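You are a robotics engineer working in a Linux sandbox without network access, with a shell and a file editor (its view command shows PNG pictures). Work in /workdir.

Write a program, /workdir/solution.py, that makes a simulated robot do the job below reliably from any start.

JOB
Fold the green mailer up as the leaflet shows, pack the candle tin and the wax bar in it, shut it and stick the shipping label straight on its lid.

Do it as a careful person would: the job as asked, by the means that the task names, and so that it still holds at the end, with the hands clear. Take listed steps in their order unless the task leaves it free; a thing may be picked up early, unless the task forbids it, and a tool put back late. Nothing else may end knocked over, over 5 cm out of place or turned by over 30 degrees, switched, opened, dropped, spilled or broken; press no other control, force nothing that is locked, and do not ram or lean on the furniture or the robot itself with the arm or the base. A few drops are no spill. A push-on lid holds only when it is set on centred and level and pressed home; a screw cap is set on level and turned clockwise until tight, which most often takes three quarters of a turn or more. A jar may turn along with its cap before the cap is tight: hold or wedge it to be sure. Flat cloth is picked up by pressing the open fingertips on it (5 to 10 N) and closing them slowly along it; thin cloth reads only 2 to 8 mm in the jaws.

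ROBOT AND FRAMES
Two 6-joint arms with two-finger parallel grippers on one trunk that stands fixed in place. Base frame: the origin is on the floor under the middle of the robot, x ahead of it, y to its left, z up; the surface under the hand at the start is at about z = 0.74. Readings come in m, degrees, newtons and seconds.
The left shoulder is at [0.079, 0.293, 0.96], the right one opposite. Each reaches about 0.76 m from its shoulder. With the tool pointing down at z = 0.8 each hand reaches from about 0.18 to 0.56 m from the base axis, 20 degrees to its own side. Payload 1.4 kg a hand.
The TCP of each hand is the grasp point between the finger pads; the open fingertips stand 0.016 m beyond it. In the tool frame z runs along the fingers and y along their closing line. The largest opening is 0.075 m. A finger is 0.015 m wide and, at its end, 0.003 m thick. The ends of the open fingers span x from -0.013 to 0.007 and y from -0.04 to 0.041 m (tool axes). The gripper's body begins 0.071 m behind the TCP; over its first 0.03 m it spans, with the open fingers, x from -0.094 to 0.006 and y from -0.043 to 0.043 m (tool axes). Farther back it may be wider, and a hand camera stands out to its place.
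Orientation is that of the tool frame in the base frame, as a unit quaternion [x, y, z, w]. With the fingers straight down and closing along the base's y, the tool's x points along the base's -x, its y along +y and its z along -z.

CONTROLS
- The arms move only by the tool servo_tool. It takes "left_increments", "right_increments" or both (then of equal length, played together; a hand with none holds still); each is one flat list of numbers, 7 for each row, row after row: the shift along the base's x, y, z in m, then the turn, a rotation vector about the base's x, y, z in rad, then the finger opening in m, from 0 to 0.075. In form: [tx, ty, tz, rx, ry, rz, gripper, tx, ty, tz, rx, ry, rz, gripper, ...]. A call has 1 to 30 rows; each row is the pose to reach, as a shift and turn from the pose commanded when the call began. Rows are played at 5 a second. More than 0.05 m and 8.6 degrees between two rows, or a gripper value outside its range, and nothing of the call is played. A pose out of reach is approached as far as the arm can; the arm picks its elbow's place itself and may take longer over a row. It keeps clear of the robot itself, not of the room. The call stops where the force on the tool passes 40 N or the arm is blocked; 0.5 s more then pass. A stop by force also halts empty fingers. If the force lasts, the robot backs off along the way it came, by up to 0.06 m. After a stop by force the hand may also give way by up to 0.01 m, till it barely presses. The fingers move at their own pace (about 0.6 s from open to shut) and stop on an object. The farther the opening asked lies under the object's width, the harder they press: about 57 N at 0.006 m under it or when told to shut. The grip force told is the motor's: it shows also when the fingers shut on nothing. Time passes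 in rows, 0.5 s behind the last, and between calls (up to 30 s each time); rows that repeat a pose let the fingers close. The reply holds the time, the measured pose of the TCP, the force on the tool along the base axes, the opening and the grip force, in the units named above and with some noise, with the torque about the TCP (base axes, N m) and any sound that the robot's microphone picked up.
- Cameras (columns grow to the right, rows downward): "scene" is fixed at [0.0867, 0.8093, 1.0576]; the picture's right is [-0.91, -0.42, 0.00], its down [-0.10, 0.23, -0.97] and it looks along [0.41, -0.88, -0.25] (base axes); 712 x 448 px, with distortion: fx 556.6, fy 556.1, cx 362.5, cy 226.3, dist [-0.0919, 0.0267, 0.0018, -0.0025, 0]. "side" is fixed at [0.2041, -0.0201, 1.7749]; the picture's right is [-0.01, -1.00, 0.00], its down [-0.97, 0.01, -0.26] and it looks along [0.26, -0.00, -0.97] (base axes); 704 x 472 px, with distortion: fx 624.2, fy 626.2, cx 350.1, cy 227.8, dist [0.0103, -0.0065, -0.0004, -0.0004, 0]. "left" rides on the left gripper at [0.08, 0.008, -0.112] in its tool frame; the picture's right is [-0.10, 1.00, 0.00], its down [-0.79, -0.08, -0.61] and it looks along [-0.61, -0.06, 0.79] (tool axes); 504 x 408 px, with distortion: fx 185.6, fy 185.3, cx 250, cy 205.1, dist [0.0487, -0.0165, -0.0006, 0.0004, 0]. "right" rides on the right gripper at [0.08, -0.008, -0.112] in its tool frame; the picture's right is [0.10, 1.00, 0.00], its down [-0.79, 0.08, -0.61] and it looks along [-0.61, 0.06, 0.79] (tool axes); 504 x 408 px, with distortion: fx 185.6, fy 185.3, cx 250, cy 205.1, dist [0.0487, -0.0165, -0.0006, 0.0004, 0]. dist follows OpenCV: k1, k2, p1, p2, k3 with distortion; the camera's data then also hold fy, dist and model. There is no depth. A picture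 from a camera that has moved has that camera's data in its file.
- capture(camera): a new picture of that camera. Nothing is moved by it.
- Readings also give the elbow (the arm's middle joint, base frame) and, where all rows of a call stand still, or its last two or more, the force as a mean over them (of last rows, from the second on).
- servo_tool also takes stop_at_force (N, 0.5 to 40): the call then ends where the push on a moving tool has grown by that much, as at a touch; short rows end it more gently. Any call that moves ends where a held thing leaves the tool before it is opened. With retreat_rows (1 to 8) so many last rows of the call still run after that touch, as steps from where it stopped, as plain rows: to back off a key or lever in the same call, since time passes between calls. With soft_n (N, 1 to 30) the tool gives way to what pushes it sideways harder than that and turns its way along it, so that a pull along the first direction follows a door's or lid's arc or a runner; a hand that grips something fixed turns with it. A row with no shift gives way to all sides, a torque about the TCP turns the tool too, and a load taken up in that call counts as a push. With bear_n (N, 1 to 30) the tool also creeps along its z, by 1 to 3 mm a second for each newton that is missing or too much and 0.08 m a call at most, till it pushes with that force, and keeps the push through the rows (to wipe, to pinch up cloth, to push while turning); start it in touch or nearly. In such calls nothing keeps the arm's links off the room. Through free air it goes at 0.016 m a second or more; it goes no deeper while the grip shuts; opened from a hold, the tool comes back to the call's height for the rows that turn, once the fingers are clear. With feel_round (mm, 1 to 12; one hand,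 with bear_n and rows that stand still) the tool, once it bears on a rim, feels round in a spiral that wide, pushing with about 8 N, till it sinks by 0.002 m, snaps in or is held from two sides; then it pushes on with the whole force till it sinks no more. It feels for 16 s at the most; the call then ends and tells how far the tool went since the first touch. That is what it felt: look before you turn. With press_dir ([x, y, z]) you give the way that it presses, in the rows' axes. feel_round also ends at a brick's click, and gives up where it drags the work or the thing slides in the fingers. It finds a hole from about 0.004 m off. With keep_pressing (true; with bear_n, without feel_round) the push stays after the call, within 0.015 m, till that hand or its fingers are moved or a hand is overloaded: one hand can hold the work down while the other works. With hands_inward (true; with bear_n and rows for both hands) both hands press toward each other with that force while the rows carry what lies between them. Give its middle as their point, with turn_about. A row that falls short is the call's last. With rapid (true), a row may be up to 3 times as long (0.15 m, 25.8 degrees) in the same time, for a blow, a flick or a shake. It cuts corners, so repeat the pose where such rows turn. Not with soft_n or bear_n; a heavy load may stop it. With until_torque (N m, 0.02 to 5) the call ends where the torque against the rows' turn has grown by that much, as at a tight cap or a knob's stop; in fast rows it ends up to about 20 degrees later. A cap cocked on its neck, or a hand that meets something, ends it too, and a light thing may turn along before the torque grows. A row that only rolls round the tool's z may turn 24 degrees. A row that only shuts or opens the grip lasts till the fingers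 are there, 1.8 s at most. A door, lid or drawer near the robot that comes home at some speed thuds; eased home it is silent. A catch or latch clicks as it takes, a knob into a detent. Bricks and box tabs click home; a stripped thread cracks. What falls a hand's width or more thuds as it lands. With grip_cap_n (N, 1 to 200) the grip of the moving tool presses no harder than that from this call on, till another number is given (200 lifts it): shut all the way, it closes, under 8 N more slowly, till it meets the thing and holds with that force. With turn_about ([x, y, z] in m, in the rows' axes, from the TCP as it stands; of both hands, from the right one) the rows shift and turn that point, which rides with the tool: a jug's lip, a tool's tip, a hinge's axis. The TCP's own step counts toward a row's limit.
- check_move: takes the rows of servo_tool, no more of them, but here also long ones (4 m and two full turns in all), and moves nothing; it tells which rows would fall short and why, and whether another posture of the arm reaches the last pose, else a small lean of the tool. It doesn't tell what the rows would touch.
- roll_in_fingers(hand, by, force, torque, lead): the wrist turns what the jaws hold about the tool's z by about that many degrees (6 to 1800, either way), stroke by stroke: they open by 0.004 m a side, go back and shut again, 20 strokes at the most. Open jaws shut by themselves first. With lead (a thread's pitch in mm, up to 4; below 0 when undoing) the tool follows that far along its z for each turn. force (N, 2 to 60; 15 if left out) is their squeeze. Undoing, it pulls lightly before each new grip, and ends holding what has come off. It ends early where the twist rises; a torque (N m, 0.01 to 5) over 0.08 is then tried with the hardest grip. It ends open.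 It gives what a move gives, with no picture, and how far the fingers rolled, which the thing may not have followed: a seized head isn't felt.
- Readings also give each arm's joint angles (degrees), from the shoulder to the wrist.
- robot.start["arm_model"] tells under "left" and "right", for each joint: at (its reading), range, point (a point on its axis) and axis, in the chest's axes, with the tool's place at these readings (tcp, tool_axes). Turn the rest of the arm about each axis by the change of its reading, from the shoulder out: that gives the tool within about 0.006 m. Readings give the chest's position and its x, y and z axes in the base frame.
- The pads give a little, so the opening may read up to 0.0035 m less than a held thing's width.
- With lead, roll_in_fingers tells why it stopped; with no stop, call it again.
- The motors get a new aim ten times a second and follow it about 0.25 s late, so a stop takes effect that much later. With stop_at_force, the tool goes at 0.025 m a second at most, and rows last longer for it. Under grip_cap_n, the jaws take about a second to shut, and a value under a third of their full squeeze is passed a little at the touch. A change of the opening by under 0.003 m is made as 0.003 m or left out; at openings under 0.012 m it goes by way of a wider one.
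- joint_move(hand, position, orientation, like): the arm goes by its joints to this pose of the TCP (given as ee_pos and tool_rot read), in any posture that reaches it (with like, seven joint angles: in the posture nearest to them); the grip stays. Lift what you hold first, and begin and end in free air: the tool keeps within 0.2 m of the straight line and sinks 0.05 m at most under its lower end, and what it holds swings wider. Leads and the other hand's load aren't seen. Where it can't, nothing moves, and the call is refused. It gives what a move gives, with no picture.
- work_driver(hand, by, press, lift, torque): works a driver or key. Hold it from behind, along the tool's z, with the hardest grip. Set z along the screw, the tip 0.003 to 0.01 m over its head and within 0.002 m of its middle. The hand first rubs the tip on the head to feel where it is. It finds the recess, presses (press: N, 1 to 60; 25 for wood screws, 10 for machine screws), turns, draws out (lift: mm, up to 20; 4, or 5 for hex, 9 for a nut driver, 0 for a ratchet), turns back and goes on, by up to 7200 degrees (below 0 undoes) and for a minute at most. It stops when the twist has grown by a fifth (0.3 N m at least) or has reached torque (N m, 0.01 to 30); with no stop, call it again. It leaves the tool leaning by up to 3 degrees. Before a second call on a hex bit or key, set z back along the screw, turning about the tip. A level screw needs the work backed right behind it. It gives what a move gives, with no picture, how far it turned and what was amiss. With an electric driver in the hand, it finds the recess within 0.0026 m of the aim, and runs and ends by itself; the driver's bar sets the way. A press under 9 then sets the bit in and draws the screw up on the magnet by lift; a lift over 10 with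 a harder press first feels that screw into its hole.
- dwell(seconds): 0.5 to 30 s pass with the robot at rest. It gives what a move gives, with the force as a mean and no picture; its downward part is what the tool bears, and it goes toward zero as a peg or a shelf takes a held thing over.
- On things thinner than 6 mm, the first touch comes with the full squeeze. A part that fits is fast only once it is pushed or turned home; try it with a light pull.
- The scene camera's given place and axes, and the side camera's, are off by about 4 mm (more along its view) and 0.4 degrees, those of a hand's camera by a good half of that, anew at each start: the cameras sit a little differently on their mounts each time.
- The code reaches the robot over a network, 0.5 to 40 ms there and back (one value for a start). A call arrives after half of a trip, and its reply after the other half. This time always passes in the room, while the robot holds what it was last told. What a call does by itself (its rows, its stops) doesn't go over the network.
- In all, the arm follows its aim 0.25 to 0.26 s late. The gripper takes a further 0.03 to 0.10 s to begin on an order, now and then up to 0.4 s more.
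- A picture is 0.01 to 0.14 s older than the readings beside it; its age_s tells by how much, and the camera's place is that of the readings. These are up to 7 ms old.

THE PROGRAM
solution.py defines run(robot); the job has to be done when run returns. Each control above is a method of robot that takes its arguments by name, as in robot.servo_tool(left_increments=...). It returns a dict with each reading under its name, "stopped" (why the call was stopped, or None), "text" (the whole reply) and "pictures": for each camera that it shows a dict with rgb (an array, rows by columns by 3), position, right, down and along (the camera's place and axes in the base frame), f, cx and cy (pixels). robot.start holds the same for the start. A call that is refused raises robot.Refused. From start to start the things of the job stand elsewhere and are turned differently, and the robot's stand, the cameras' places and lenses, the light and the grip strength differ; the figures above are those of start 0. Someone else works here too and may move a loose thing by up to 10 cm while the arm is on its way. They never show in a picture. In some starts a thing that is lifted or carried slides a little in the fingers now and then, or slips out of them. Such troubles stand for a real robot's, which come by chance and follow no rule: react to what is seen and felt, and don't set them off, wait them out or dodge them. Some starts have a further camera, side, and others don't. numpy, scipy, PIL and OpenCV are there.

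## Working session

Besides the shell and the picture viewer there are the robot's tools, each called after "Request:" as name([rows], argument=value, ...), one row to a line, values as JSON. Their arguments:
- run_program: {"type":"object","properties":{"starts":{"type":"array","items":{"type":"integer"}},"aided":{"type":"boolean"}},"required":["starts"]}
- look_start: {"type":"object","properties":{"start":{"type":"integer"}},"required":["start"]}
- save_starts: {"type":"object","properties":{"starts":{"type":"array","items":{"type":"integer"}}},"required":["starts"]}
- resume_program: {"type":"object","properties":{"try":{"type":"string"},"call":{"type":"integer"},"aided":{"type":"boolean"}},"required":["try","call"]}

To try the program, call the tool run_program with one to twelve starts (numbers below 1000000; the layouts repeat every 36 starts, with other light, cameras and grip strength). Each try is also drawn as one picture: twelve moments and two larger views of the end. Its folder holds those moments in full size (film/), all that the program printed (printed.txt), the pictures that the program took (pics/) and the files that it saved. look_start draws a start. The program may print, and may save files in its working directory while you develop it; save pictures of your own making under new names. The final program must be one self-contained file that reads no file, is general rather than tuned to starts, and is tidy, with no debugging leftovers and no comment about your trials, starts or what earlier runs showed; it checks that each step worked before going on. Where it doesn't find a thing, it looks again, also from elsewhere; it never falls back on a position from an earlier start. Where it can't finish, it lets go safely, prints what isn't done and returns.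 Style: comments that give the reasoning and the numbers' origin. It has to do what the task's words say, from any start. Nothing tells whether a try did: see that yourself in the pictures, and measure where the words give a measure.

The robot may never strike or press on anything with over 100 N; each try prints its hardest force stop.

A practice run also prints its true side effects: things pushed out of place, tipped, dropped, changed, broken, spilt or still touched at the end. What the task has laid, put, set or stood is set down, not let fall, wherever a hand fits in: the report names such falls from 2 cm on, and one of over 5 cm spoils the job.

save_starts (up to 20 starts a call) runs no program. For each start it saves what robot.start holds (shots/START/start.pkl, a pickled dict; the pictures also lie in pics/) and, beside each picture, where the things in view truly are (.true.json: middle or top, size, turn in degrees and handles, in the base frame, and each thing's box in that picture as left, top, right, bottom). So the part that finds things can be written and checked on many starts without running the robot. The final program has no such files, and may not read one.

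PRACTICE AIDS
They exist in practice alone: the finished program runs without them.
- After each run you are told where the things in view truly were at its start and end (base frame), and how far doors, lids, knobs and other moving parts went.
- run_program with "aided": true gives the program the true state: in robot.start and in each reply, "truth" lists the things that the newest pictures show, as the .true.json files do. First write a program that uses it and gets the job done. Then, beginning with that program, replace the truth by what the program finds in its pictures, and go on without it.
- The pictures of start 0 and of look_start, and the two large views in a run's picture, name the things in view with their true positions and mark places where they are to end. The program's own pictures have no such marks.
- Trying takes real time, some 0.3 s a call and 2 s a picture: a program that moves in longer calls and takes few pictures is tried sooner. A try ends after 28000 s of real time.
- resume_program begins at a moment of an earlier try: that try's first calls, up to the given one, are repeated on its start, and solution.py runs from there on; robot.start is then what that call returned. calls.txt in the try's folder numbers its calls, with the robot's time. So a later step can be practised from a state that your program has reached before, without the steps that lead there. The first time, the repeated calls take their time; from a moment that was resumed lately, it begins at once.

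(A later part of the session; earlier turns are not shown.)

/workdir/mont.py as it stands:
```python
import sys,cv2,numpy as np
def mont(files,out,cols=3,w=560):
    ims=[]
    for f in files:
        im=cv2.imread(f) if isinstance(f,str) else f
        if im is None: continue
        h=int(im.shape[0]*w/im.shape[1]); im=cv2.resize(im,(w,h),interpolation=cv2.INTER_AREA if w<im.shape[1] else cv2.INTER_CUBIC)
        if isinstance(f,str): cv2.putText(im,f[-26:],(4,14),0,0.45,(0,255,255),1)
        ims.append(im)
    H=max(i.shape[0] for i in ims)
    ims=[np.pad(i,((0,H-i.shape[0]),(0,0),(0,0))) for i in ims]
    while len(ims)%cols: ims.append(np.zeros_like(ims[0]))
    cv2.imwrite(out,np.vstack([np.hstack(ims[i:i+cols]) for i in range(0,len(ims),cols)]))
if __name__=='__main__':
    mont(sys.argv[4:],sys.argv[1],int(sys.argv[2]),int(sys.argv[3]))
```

```bash
cd /workdir && cut -c1-170 runs/086_start29/log.txt | sed 's/  */ /g' | tail -32
```

```text
 see 60 fit_blank:66 482 err(0 -2 -0 0 -0 0) 
 see 60 fit_blank:66 245 err(0 -2 -0 0 -0 0) 
 see 60 fit_blank:66 235 err(0 -2 -0 0 -0 0) 
drag 76 l(-9 79 2) lag(-6 2 2) F(9 2 17) g4/0N r(16 -79 4) lag(-3 1 0) F(-7 -3 7) g2/0N | 
 see 82 fit_blank:66 495 err(-0 -2 -1 0 -0 -0) (359 -38 0 0 -5)
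 see 82 fit_blank:66 253 err(-0 -2 -0 0 -0 -0) 
 see 82 fit_blank:66 227 err(-0 -2 -0 0 -0 -0) 
 see 87 fit_blank:66 498 err(-0 -2 -0 0 -0 -0) 
 see 87 fit_blank:66 246 err(-0 -2 -0 0 -0 -0) 
 see 87 fit_blank:66 239 err(-0 -2 -0 0 -0 -0) 
drag 102 l(-6 80 3) lag(2 -0 2) F(8 4 17) g4/0N r(9 -87 4) lag(-2 4 0) F(-8 -3 9) g2/0N | 
 see 108 fit_blank:66 489 err(0 -2 -1 -0 -0 0) 
 see 108 fit_blank:66 238 err(-0 -2 -0 0 -0 0) 
 see 108 fit_blank:66 234 err(0 -2 -0 0 0 0) 
MARK 108 job:6
 see 111 prise_ear:46 439 err(-0 -3 -0 0 0 -0) 
 see 119 prise_ear:49 212 err(-2 -2 1 0 0 0) 
pull 132 r(-71 -120 2) lag(-0 1 0) F(0 -0 13) g30/0N l(0 16 2) lag(3 -13 5) F(4 17 31) g4/1N | (360 -42 -0 0 -4)
pre 133 r(-74 -124 2) lag(-1 -4 -2) F(-3 -14 1) g31/6N l(0 16 2) lag(3 -13 5) F(4 17 32) g4/0N | 
e50 134 r(-73 -112 28) lag(0 3 6) F(-0 -9 2) g31/4N l(-0 16 2) lag(3 -13 5) F(6 16 32) g4/0N | Rfe=37
 see 138 prise_ear:69 221 err(-2 -4 1 0 0 0) Rfe=16
MARK 138 prise_ear:70
 EXTRA 139 start_front:81 {'right hand out of reach, approached as far as the arm can': "row 6 (row 6: the arm would meet the robot's body; short by 0.005 m and 7.0 degr
 EXTRA 140 start_front:81 {'right hand out of reach, approached as far as the arm can': "row 1 (row 1: the arm would meet the robot's body; short by 0.003 m and 4.0 degr
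 EXTRA 141 start_front:81 {'right hand out of reach, approached as far as the arm can': "row 1 (row 1: the arm would meet the robot's body; short by 0.004 m and 1.0 degr
under 142 r(-79 -93 27) lag(0 -4 -11) F(1 -1 -3) g24/0N l(2 23 2) lag(4 -7 8) F(3 4 29) g3/0N | Rfe=12
grip 144 r(-75 -99 24) lag(-4 -5 -12) F(-3 1 2) g0/44N l(2 23 2) lag(4 -7 8) F(1 6 28) g3/0N | 
w55 145 r(-41 -96 44) lag(-18 -8 -13) F(-3 0 1) g0/43N l(2 23 2) lag(4 -7 8) F(2 6 28) g3/0N | 
off 148 r(-64 -122 57) lag(-7 -9 -13) F(0 1 -2) g20/0N l(2 22 2) lag(4 -7 8) F(2 7 29) g3/0N | 
 see 151 take_front:107 493 err(-0 -2 1 0 0 -0) 
MARK 151 take_front:108
TROUBLE the front wall stayed down
```

```bash
cd /workdir && cat > lg.sh <<'E'
#!/bin/bash
# lg.sh run start [from-pattern] : compact log
f=$(ls -d /workdir/runs/$(printf %03d $1)_start$2*/log.txt | tail -1)
grep -v 'fit_blank' $f | sed -n "/${3:-.}/,/${4:-NEVER}/p" | sed 's/  */ /g; s/-0\([ )]\)/0\1/g; s/lag(/~(/g; s/ | *$//; s/force on tool passed its limit at/F/' | cut -c1-${CUT:-150}
E
chmod +x lg.sh; ./lg.sh 86 0
```

```text
 saw 10 can 1.27 (349 290 0) err(-2 -1 0)
 saw 10 wax 3.13 (485 308 -94) err(-3 -1 0)
 saw 10 lab 3.26 (538 -319 3) err(0 0 0)
plan edge 244 fl(380 -15)56 ba(355 -15)82 le(390 55)24 ri(385 105)24 st(355 105)137 sh(450 30)116
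 saw 12 wax 0.60 (489 308 -93) err(1 -1 1)
shoved 25 l(-11 390 21) ~(4 4 1) F(5 -4 14) g2/0N
 saw 29 wax 0.56 (425 371 -93) err(0 1 0)
 saw 31 can 0.30 (351 293 0) err(0 2 0)
shoved 42 l(117 325 24) ~(-6 0 0) F(-8 0 8) g3/0N
 saw 46 can 0.39 (554 303 0) err(1 3 0)
MARK 46 lay_out:269
drag 62 l(-44 83 8) ~(-2 0 2) F(7 3 13) g2/0N r(-39 -78 7) ~(-3 -1 4) F(5 -4 13) g3/0N | (399 -16 0 0 1)
MARK 68 job:6
 see 71 prise_ear:46 428 err(-3 1 0 0 0 0) 
 see 78 prise_ear:49 208 err(-4 1 1 0 0 0) 
pull 87 r(-72 -121 5) ~(0 0 0) F(1 -1 9) g29/0N l(-1 18 7) ~(4 -12 3) F(5 16 29) g2/0N | (393 -22 0 0 0)
pre 88 r(-74 -126 4) ~(0 -4 -1) F(-2 -13 3) g30/6N l(-1 18 7) ~(4 -12 3) F(4 18 30) g2/0N
e50 89 r(-73 -116 29) ~(0 5 8) F(2 -10 2) g30/4N l(-1 18 6) ~(4 -12 3) F(3 17 30) g2/1N | Rfe=33
 see 93 prise_ear:69 220 err(-4 -3 1 0 0 0) Rfe=13
MARK 93 prise_ear:70
under 97 r(-82 -97 15) ~(3 2 2) F(4 -2 -3) g24/1N l(1 26 8) ~(4 -6 5) F(3 6 27) g1/0N | Rfe=32
grip 99 r(-80 -101 15) ~(1 0 -1) F(-3 1 4) g2/58N l(1 26 8) ~(4 -6 5) F(3 6 26) g1/0N | Rfe=44
w55 100 r(-59 -105 32) ~(1 2 0) F(-12 -1 -3) g2/57N l(3 24 8) ~(3 -4 5) F(2 6 28) g1/0N | F=39
off 103 r(-65 -127 46) ~(-5 -1 0) F(0 0 -3) g20/0N l(2 24 8) ~(3 -4 5) F(1 6 26) g1/0N | Rfe=22 F=16
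 see 106 take_front:107 396 err(-4 2 1 0 0 0) 
MARK 106 take_front:108
s80 109 r(-47 -25 48) ~(-1 2 -3) F(-6 -3 4) g14/2N | F=82 (398 -24 0 0 3)
grip 111 r(-52 -38 42) ~(-1 -2 -1) F(2 2 1) g2/57N | F=78
 see 117 follow:34 624 err(-4 3 0 0 0 0) 
MARK 117 raise_front:132
 see 121 follow:34 595 err(-4 3 1 0 0 0) (366 -21 0 0 0)
b90 133 r(71 -37 137) ~(-16 -1 -1) F(-6 1 1) g2/58N l(155 42 9) ~(5 -2 8) F(2 5 25) g1/0N | F=-9 lid=3 B=101 (424 -21 48 105 0)
b114 134 r(109 -37 124) ~(-16 -1 5) F(-8 0 1) g2/57N l(155 42 9) ~(5 -2 8) F(2 7 27) g1/0N | F=-28 lid=6 B=122 (442 -21 42 128 0)
off 137 r(-6 -36 121) ~(0 -2 0) F(-1 -2 5) g2/57N l(162 173 64) ~(-3 0 4) F(0 0 -2) g2/0N | F=36 B=55 (386 -21 38 56 0)
over 139 r(-16 -30 44) ~(-10 -7 -4) F(3 -1 20) g3/58N | F=113 Rout=-7 B=51 Rtop=5 lid=0 (388 -19 2 2 -1)
back 140 r(-68 -31 43) ~(5 -7 -1) F(-3 -2 10) g2/57N | F=69 Rfe=20 Rout=0 Rtop=1 (359 -15 0 0 2)
 see 143 follow:34 634 err(-6 4 1 0 0 0) 
MARK 143 raise_back:164
 see 148 follow:34 598 err(-4 4 1 0 0 0) F=67 B=56 (397 49 0 0 -1)
 see 164 follow:34 755 Lfe=72/80? err(-5 6 1 0 0 0) Lfe=80 (400 46 0 0 -2)
MARK 176 fold_ears:185
 see 179 follow:34 677 Lfe=74/80? Lwing=0/8 err(-5 6 1 0 0 0) Lbe=55 Lwing=8 B=53 (405 42 0 0 -3)
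MARK 196 roll:211
turned 197 r(-45 -37 47) ~(-5 1 1) F(-2 -2 6) g2/57N | Ltop=10 Lfe=88 Lout=86 F=82 Lin=6 Lbe=86 B=46 (423 42 0 0 -4)
turned 202 r(-65 -37 45) ~(-3 -1 0) F(2 0 4) g2/57N | Ltop=48 Lin=18 F=68 Lout=90 Lbe=89
 STOP 209 sweep:209 (left hand): held thing left tool; commanded p
pinch 211 l(-7 89 23) ~(4 12 3) F(2 -4 -2) g9/17N | Lin=109 Ltop=71 (418 48 2 1 -4)
pinch 212 l(-5 91 25) ~(4 10 3) F(-1 -3 -3) g14/1N | Lin=106 Ltop=74
pinch 213 l(-5 90 27) ~(3 11 2) F(-1 -3 1) g9/22N
down 214 l(-6 90 25) ~(5 11 2) F(-2 -3 5) g9/22N
down 215 l(-7 90 23) ~(6 11 2) F(-3 -4 7) g9/23N
down 216 l(-7 90 22) ~(6 11 0) F(-2 -3 11) g9/22N
down 217 l(-8 90 22) ~(6 11 -2) F(-2 -4 15) g9/22N
down 218 l(-8 90 21) ~(6 11 -3) F(-3 -3 18) g9/22N
down 219 l(-8 90 20) ~(7 11 -5) F(-1 -2 23) g9/23N | Lin=103 Ltop=77
 EXTRA 220 latch:244 {'heard': 'click'}
down 220 l(-9 90 19) ~(7 11 -7) F(-1 -3 27) g9/22N | Lin=100 Ltop=80
MARK 223 latch:255
 see 227 follow:34 587 err(-4 6 0 0 0 0) Ltop=82 Lin=97
grip 230 l(-60 52 39) ~(4 0 1) F(-2 2 2) g2/57N
MARK 234 change_hands:278
 see 239 follow:34 610 err(-4 7 -1 0 -1 0) (391 99 0 0 1)
 see 255 follow:34 602 err(-5 6 -1 0 0 0) (393 103 0 0 2)
MARK 267 fold_ears:185
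 see 270 follow:34 592 Rfe=68/74? err(-5 7 -1 0 0 0) Rbe=76 Rfe=74 (390 101 0 0 1)
MARK 288 roll:211
turned 289 l(-35 52 45) ~(-10 -4 2) F(5 2 1) g3/57N | Rfe=88 Rout=81 F=86 Rbe=82 (421 104 2 1 5)
 STOP 297 sweep:209 (right hand): F 42
 EXTRA 298 latch:240 {'right hand out of reach, approached as far as the arm can': "row 3 (row 3: the arm can't take that pose from this posture; shor
 STOP 298 latch:240 (right hand): F 41
pinch 298 r(-33 -63 65) ~(0 0 0) F(3 -1 14) g39/12N | Rfe=130 Rtop=81 Rin=7 F=82 Rout=94 Rbe=95 (445 119 0 0 7)
 EXTRA 299 latch:240 {'right hand out of reach, approached as far as the arm can': "row 2 (row 2: the arm can't take that pose from this posture; shor
pinch 299 r(-35 -65 58) ~(42 -17 -41) F(2 -3 29) g38/11N
pinch 300 r(-34 -68 57) ~(41 -26 -40) F(3 2 30) g38/7N | Rfe=136
 STOP 301 latch:244 (right hand): F 43
down 301 r(-35 -67 64) ~(0 0 0) F(0 -4 12) g45/1N | Rfe=106 Rtop=83 Rout=92 Rbe=93
down 302 r(-37 -64 63) ~(2 -2 1) F(4 -1 24) g39/9N | Rfe=124 Rbe=94
down 303 r(-38 -64 62) ~(3 -1 -1) F(2 -4 26) g39/9N
down 304 r(-38 -63 62) ~(3 -2 -2) F(6 -4 29) g39/9N | Rfe=126
down 305 r(-39 -64 59) ~(4 -1 -3) F(6 -3 29) g39/8N
down 306 r(-40 -64 57) ~(4 -1 -3) F(6 -4 30) g38/8N
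down 307 r(-40 -64 57) ~(5 -1 -6) F(7 -2 31) g38/8N | Rfe=128
 STOP 309 latch:240 (right hand): F 46
pinch 309 r(-35 -64 64) ~(0 0 0) F(2 -1 13) g37/10N | Rfe=136 Rtop=81 Rout=94
 STOP 310 latch:240 (right hand): F 48
pinch 310 r(-35 -64 64) ~(0 0 0) F(-1 -4 14) g37/10N | Rfe=134
 STOP 311 latch:240 (right hand): F 45
pinch 311 r(-35 -64 64) ~(0 0 0) F(4 0 15) g37/9N
down 312 r(-38 -63 63) ~(2 0 1) F(2 -5 25) g37/9N
down 313 r(-38 -63 63) ~(3 0 -1) F(5 -3 26) g37/9N
down 314 r(-39 -63 62) ~(3 0 -3) F(5 -4 28) g37/10N
down 315 r(-40 -64 60) ~(4 1 -3) F(6 -3 28) g37/10N
down 316 r(-41 -64 58) ~(5 1 -4) F(5 -3 30) g37/10N
down 317 r(-41 -64 57) ~(5 1 -6) F(2 -6 31) g37/10N
down 318 r(-42 -64 56) ~(5 1 -7) F(8 -2 33) g37/10N
 STOP 320 latch:240 (right hand): F 45
pinch 320 r(-36 -63 64) ~(0 0 0) F(4 0 14) g36/11N | Rfe=138
 STOP 321 latch:240 (right hand): F 48
pinch 321 r(-36 -64 64) ~(0 0 0) F(-1 -2 13) g36/10N | Rfe=136
 STOP 322 latch:240 (right hand): F 48
pinch 322 r(-36 -65 64) ~(0 0 0) F(-2 -3 14) g36/9N | Rfe=134
down 323 r(-40 -64 63) ~(2 1 1) F(3 -3 23) g36/9N
down 324 r(-40 -64 62) ~(3 1 -1) F(5 -2 27) g36/9N
down 325 r(-41 -64 62) ~(3 1 -3) F(6 -2 28) g36/9N | Rtop=83
down 326 r(-42 -64 60) ~(4 1 -4) F(6 -3 29) g36/9N
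down 327 r(-42 -64 58) ~(5 1 -4) F(6 -3 30) g36/10N
down 328 r(-43 -64 57) ~(5 1 -6) F(7 -3 31) g36/10N
down 329 r(-43 -64 57) ~(5 1 -8) F(3 -7 32) g36/9N
TROUBLE the right tab did not click
```

```bash
cd /workdir && ./lg.sh 86 35 . 'down' | grep -v '^MARK\|^pre\|^off\|^b90\|^s80' ; ls runs/086_start0/ov | tail -5; ls runs/086_start0/film; python3 mont.py v/a.png 3 500 runs/086_start0/ov/270_right.jpg runs/086_start0/film/$(ls runs/086_start0/film | sed -n 10p) runs/086_start0/film/$(ls runs/086_start0/film | sed -n 11p)
```

```text
 saw 10 can 1.54 (447 143 0) err(-4 -1 0)
 saw 10 wax 2.26 (642 106 -23) err(-3 -1 0)
 saw 10 lab 3.45 (602 -386 -10) err(0 2 1)
plan edge 348 fl(440 -15)71 ba(365 -15)168 le(405 -15)52 ri(405 15)46 st(395 40)160 sh(450 30)212
 saw 12 can 0.22 (448 144 0) err(-3 0 0)
shoved 26 l(-22 437 20) ~(10 -1 1) F(4 -4 10) g3/1N
 saw 30 can 0.33 (438 299 0) err(-2 3 0)
 saw 32 wax 0.57 (649 103 -23) err(4 -4 0)
shoved 44 l(103 463 25) ~(-3 0 3) F(4 -3 6) g4/0N
 saw 48 wax 0.47 (557 315 -21) err(3 0 1)
 STOP 72 stroke:246 (right hand): F 40
drag 72 l(-2 83 4) ~(0 0 0) F(-5 3 2) g4/0N r(4 -78 3) ~(0 0 0) F(0 0 1) g3/0N
drag 98 l(-6 202 6) ~(1 3 4) F(1 -6 13) g3/0N r(9 41 3) ~(7 0 -1) F(-2 -10 17) g3/0N | (434 -37 0 0 -3)
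drag 125 l(3 99 6) ~(1 2 3) F(1 -6 17) g3/0N r(8 -69 2) ~(4 6 1) F(-5 -10 15) g3/1N | (437 -27 0 0 -1)
 see 134 prise_ear:46 423 err(-1 1 0 0 0 0) 
 see 142 prise_ear:49 209 err(-1 2 1 0 0 0) (438 -27 0 0 -1)
pull 155 r(-72 -120 1) ~(0 0 0) F(3 0 10) g30/0N l(-1 22 2) ~(4 -15 6) F(3 16 30) g4/0N
e50 157 r(-74 -117 22) ~(0 5 11) F(2 -10 2) g31/5N l(-2 22 2) ~(4 -15 6) F(3 16 31) g4/0N | Rfe=28
 see 161 prise_ear:69 216 err(-1 1 1 0 0 0) Rfe=11
under 165 r(-82 -97 13) ~(4 2 4) F(3 -2 -4) g24/0N l(-2 26 2) ~(5 -9 9) F(1 6 28) g3/0N | Rfe=36
grip 167 r(-80 -103 11) ~(1 1 3) F(1 1 -1) g2/54N l(-1 26 2) ~(5 -9 9) F(4 7 29) g3/0N | Rfe=46
w55 168 r(-58 -108 31) ~(1 5 1) F(-10 -2 -4) g2/54N l(1 24 2) ~(3 -7 9) F(3 7 29) g3/0N | F=41 (441 -30 2 1 1)
 see 174 take_front:107 446 err(-1 2 1 0 0 0) 
grip 179 r(-51 -37 40) ~(-3 -3 0) F(0 1 -1) g2/54N | F=79
 see 185 follow:34 674 err(-1 2 0 0 0 0) 
 see 189 follow:34 642 err(0 3 1 0 0 0) (370 -19 0 0 0)
b114 204 r(109 -36 121) ~(-17 -1 6) F(-7 -1 1) g2/54N l(155 43 8) ~(5 -2 8) F(2 4 27) g3/0N | F=-28 lid=7 B=122 (446 -19 44 129 0)
over 209 r(-16 -31 41) ~(-11 -6 -3) F(4 -2 20) g3/54N | F=113 Rout=-7 B=51 Rtop=5 lid=1 (391 -17 2 2 -1)
back 210 r(-74 -36 34) ~(11 0 6) F(0 0 -1) g2/54N | F=88 Rfe=20 Rout=0 Rtop=1 (351 -19 4 17 2)
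 see 213 follow:34 391 F=73/88 B=66/51 err(1 4 -2 0 -2 0) 
 STOP 214 steer:21 (right hand): F 41
 see 218 follow:34 310 F=78/98 B=73/51 err(2 4 -9 0 0 0) F=98 (361 -12 8 22 1)
 see 234 follow:34 372 F=78/98 B=71/52 err(2 6 -8 2 -2 0) Rfe=18 (368 -16 12 22 -1)
 see 249 follow:34 319 F=80/103 B=73/50 Lfe=67/6? Lwing=0/19 Rfe=21/15 err(0 7 -7 2 -2 1) F=103 Lbe=66 Rfe=15 Lwing=19 Lfe=6 (358 -21 8 25 -2)
turned 266 r(-43 -36 43) ~(-8 3 2) F(-1 0 3) g2/54N | Ltop=31 Lin=6 F=82 Lfe=88 Lout=82 Lbe=83 B=47 (375 -23 0 0 -2)
turned 271 r(-67 -37 41) ~(-3 3 2) F(2 1 4) g2/54N | F=72 Lout=64 Lfe=79 Lbe=70 (370 -25 2 3 -2)
 STOP 274 sweep:209 (left hand): held thing left tool; commanded p
 STOP 276 sweep:209 (left hand): held thing left tool; commanded p
 STOP 278 sweep:209 (left hand): held thing left tool; commanded p
 STOP 280 sweep:209 (left hand): held thing left tool; commanded p
 STOP 282 sweep:209 (left hand): held thing left tool; commanded p
pinch 284 l(-10 120 23) ~(9 -40 3) F(3 13 -5) g14/7N | Lin=-10 Ltop=110 Lout=12 F=85 Lfe=51 Lbe=46 B=38 Lwing=13 (362 -36 6 16 -3)
pinch 285 l(-8 120 26) ~(10 -40 2) F(5 10 -4) g13/7N | Ltop=108 Lbe=50
pinch 286 l(-8 120 26) ~(11 -40 2) F(6 9 1) g13/8N | B=40
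down 287 l(-8 121 26) ~(11 -41 1) F(0 12 5) g13/7N
down 288 l(-8 121 24) ~(11 -41 0) F(-2 14 7) g12/7N
down 289 l(-8 122 23) ~(10 -42 -1) F(2 12 11) g12/6N | Ltop=110
down 290 l(-7 122 20) ~(10 -42 -2) F(1 13 12) g12/5N | Lout=10 (364 -37 6 13 -4)
down 291 l(-6 122 18) ~(9 -42 -2) F(2 13 13) g12/4N | Lin=-9 Lout=8 F=82 B=43
down 292 l(-5 123 16) ~(8 -43 -2) F(1 13 12) g12/4N | Ltop=112 Lbe=48
down 293 l(-3 125 12) ~(7 -44 -1) F(1 14 10) g8/4N | Ltop=114 Lout=3 F=80 Lbe=45 B=45 Lwing=11 (364 -37 4 10 -4)
 STOP 294 latch:246 (right hand): F 53
pinch 295 l(-5 124 28) ~(9 -44 -1) F(3 10 0) g3/16N | Lin=-15 Ltop=99 Lout=18 Lbe=58 Lwing=13 B=42
pinch 296 l(-5 118 27) ~(9 -38 -1) F(5 6 3) g15/6N | Lin=-6 Ltop=101
pinch 297 l(-5 118 27) ~(8 -38 -2) F(5 8 3) g15/6N
down 298 l(-5 119 22) ~(8 -39 2) F(2 10 5) g15/8N | Lin=-8 Ltop=108 Lout=12
down 299 l(-4 120 19) ~(8 -40 3) F(2 10 5) g15/7N | Ltop=111 Lout=9
down 300 l(-3 120 15) ~(7 -40 4) F(1 11 4) g15/7N | Ltop=115 Lout=6
down 301 l(-3 120 14) ~(7 -40 2) F(3 11 8) g15/6N
down 302 l(-3 120 12) ~(7 -40 2) F(2 12 9) g15/5N | Lout=4
down 303 l(-1 120 9) ~(6 -40 2) F(0 14 10) g15/4N | Ltop=117 Lout=2 F=77 B=44 (365 -38 2 7 -4)
down 304 l(-1 120 7) ~(5 -41 2) F(1 14 10) g15/4N | Lin=-6 Lbe=56
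pinch 306 l(-3 123 25) ~(7 -43 0) F(5 9 2) g5/9N | Lin=-15 Ltop=104 Lout=15 Lbe=63
pinch 307 l(-4 118 25) ~(6 -38 0) F(-2 12 2) g14/7N | Lin=-10 F=79
pinch 308 l(-5 117 26) ~(6 -38 0) F(2 10 2) g14/7N
down 309 l(-4 119 21) ~(6 -39 3) F(2 10 5) g14/7N | Ltop=110 Lout=11
down 310 l(-4 119 19) ~(6 -39 3) F(3 12 6) g14/8N | Ltop=112 Lout=9
down 311 l(-3 120 15) ~(5 -40 4) F(1 11 4) g14/8N | Ltop=116 Lout=5
down 312 l(-3 120 13) ~(5 -40 3) F(1 12 4) g14/8N
down 313 l(-2 120 9) ~(4 -40 5) F(0 13 6) g14/8N | Ltop=120 Lout=-0
down 314 l(-2 120 9) ~(4 -40 3) F(-2 13 8) g14/7N
down 315 l(-2 120 8) ~(4 -40 1) F(-1 12 12) g14/8N
TROUBLE the left tab did not click
270.pkl
270_right.jpg
270_scene.jpg
270_side.jpg
map.jpg
00_0s.png
01_17s.png
02_41s.png
03_65s.png
04_88s.png
05_108s.png
06_127s.png
07_149s.png
08_173s.png
09_222s.png
10_259s.png
11_304s.png
```

View /workdir/v/a.png

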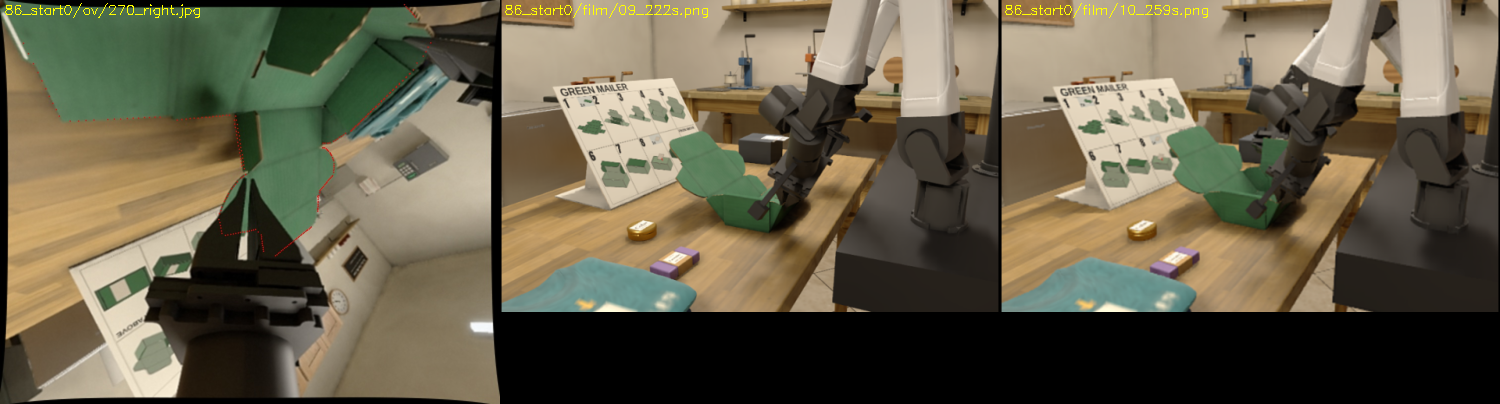

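```bash
cd /workdir && sed 's/  */ /g; s/-0\([ )]\)/0\1/g' runs/068*/log.txt | grep -v '^down\|^pinch' | cut -c1-130 | tail -42
```

```text
turned 165 r(-63 -38 41) lag(2 2 2) F(1 1 5) g2/58N | F=68
 t 166 l(-3 77 59) F(-4 3 3) Ltop=78 Lout=87 Lbe=88
 t 167 l(-5 75 47) F(0 1 4) Ltop=95 Lin=21 Lfe=88
 t 168 l(-5 72 34) F(-2 1 2) Lin=30 Ltop=101
 t 169 l(-5 73 25) F(0 0 3) Lin=44
 t 170 l(-5 77 17) F(-4 1 3) Lin=56
 t 171 l(-5 79 17) F(-1 -1 4) Lin=65 Ltop=97
 STOP 172 sweep:245 (left hand): held thing left tool; commanded p
 t 173 l(-2 86 21) F(1 -4 -7) Lin=94 Ltop=77
 EXTRA 181 latch:280 {'heard': 'click'}
MARK 184
 see 188 follow:70 512 err(1 4 1 0 0 0) 
grip 191 l(-60 52 39) lag(4 -3 3) F(-2 2 2) g2/58N | 
MARK 195
 see 200 follow:70 531 err(0 3 0 0 0 0) (382 136 0 0 2)
 see 216 follow:70 549 err(0 3 -1 0 0 1) 
MARK 228
 see 231 follow:70 514 err(0 3 0 0 0 0) Rbe=72 Rfe=73 (379 135 0 0 1)
 t 233 l(-66 116 153) F(0 0 -4) r(-8 -208 26) F(0 0 1) (375 200 114 1 3)
 t 234 l(-69 51 154) F(0 2 1) r(-5 -203 25) F(0 -1 0) (371 130 116 1 0)
 t 235 l(-68 56 114) F(-2 0 2) r(-5 -181 25) F(-2 -4 2) Rin=6 Rtop=7 Rout=9 (371 138 72 2 2)
 t 236 l(-69 58 83) F(-1 2 0) r(-6 -161 27) F(-1 -3 2) Rtop=13 Rin=12 Rout=20 (370 141 38 3 2)
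 t 237 l(-63 56 58) F(-1 2 0) r(-4 -149 27) F(-2 -2 3) Rout=33 (377 137 16 2 2)
 t 238 l(-59 53 49) F(-1 1 1) r(-3 -136 34) F(1 -2 -1) Rout=42 Rin=10 (382 136 8 1 2)
 t 239 l(-59 53 49) F(-1 3 1) r(-2 -119 47) F(1 -2 -1) Rtop=3 Rout=61 Rin=3 Rfe=75
 t 240 l(-58 52 50) F(-1 1 -1) r(-3 -99 56) F(-2 -2 2) Rtop=1 Rout=88 Rfe=88 Rin=1 Rbe=88
MARK 249
turned 250 l(-56 56 48) lag(7 -6 5) F(3 2 -1) g2/58N | Rout=83 F=89 Rbe=84 (383 136 2 3 3)
 t 251 r(-7 -100 102) F(1 0 -2) Rout=86 Rbe=87
 t 252 r(-7 -80 108) F(-4 -4 0) Rin=10 Rtop=11 Rout=90 Rfe=90 Rbe=90
 t 253 r(-6 -82 92) F(-5 -4 1) Rin=13 Rtop=32
 t 254 r(-6 -78 75) F(-4 -3 2) Rtop=59
 t 255 r(-7 -77 58) F(-5 -4 2) Rtop=86 Rout=89 Rbe=88
 t 256 r(-5 -75 46) F(-6 -5 3) Rtop=91 Rin=26 Rout=87
 t 257 r(-5 -73 34) F(-5 -4 2) Rin=32 Rtop=99 Rout=88 Ltop=80
 t 258 r(-4 -74 25) F(-5 -4 2) Rin=44
 t 259 r(-4 -78 18) F(-6 -5 2) Rin=57
 t 260 r(-3 -83 17) F(-7 -5 2) Rin=74 Rtop=90
 STOP 261 sweep:245 (right hand): held thing left tool; commanded 
 t 262 r(-5 -86 19) F(-2 -1 0) Rin=95 Rtop=76
 EXTRA 269 latch:280 {'heard': 'click'}
MARK 272
```

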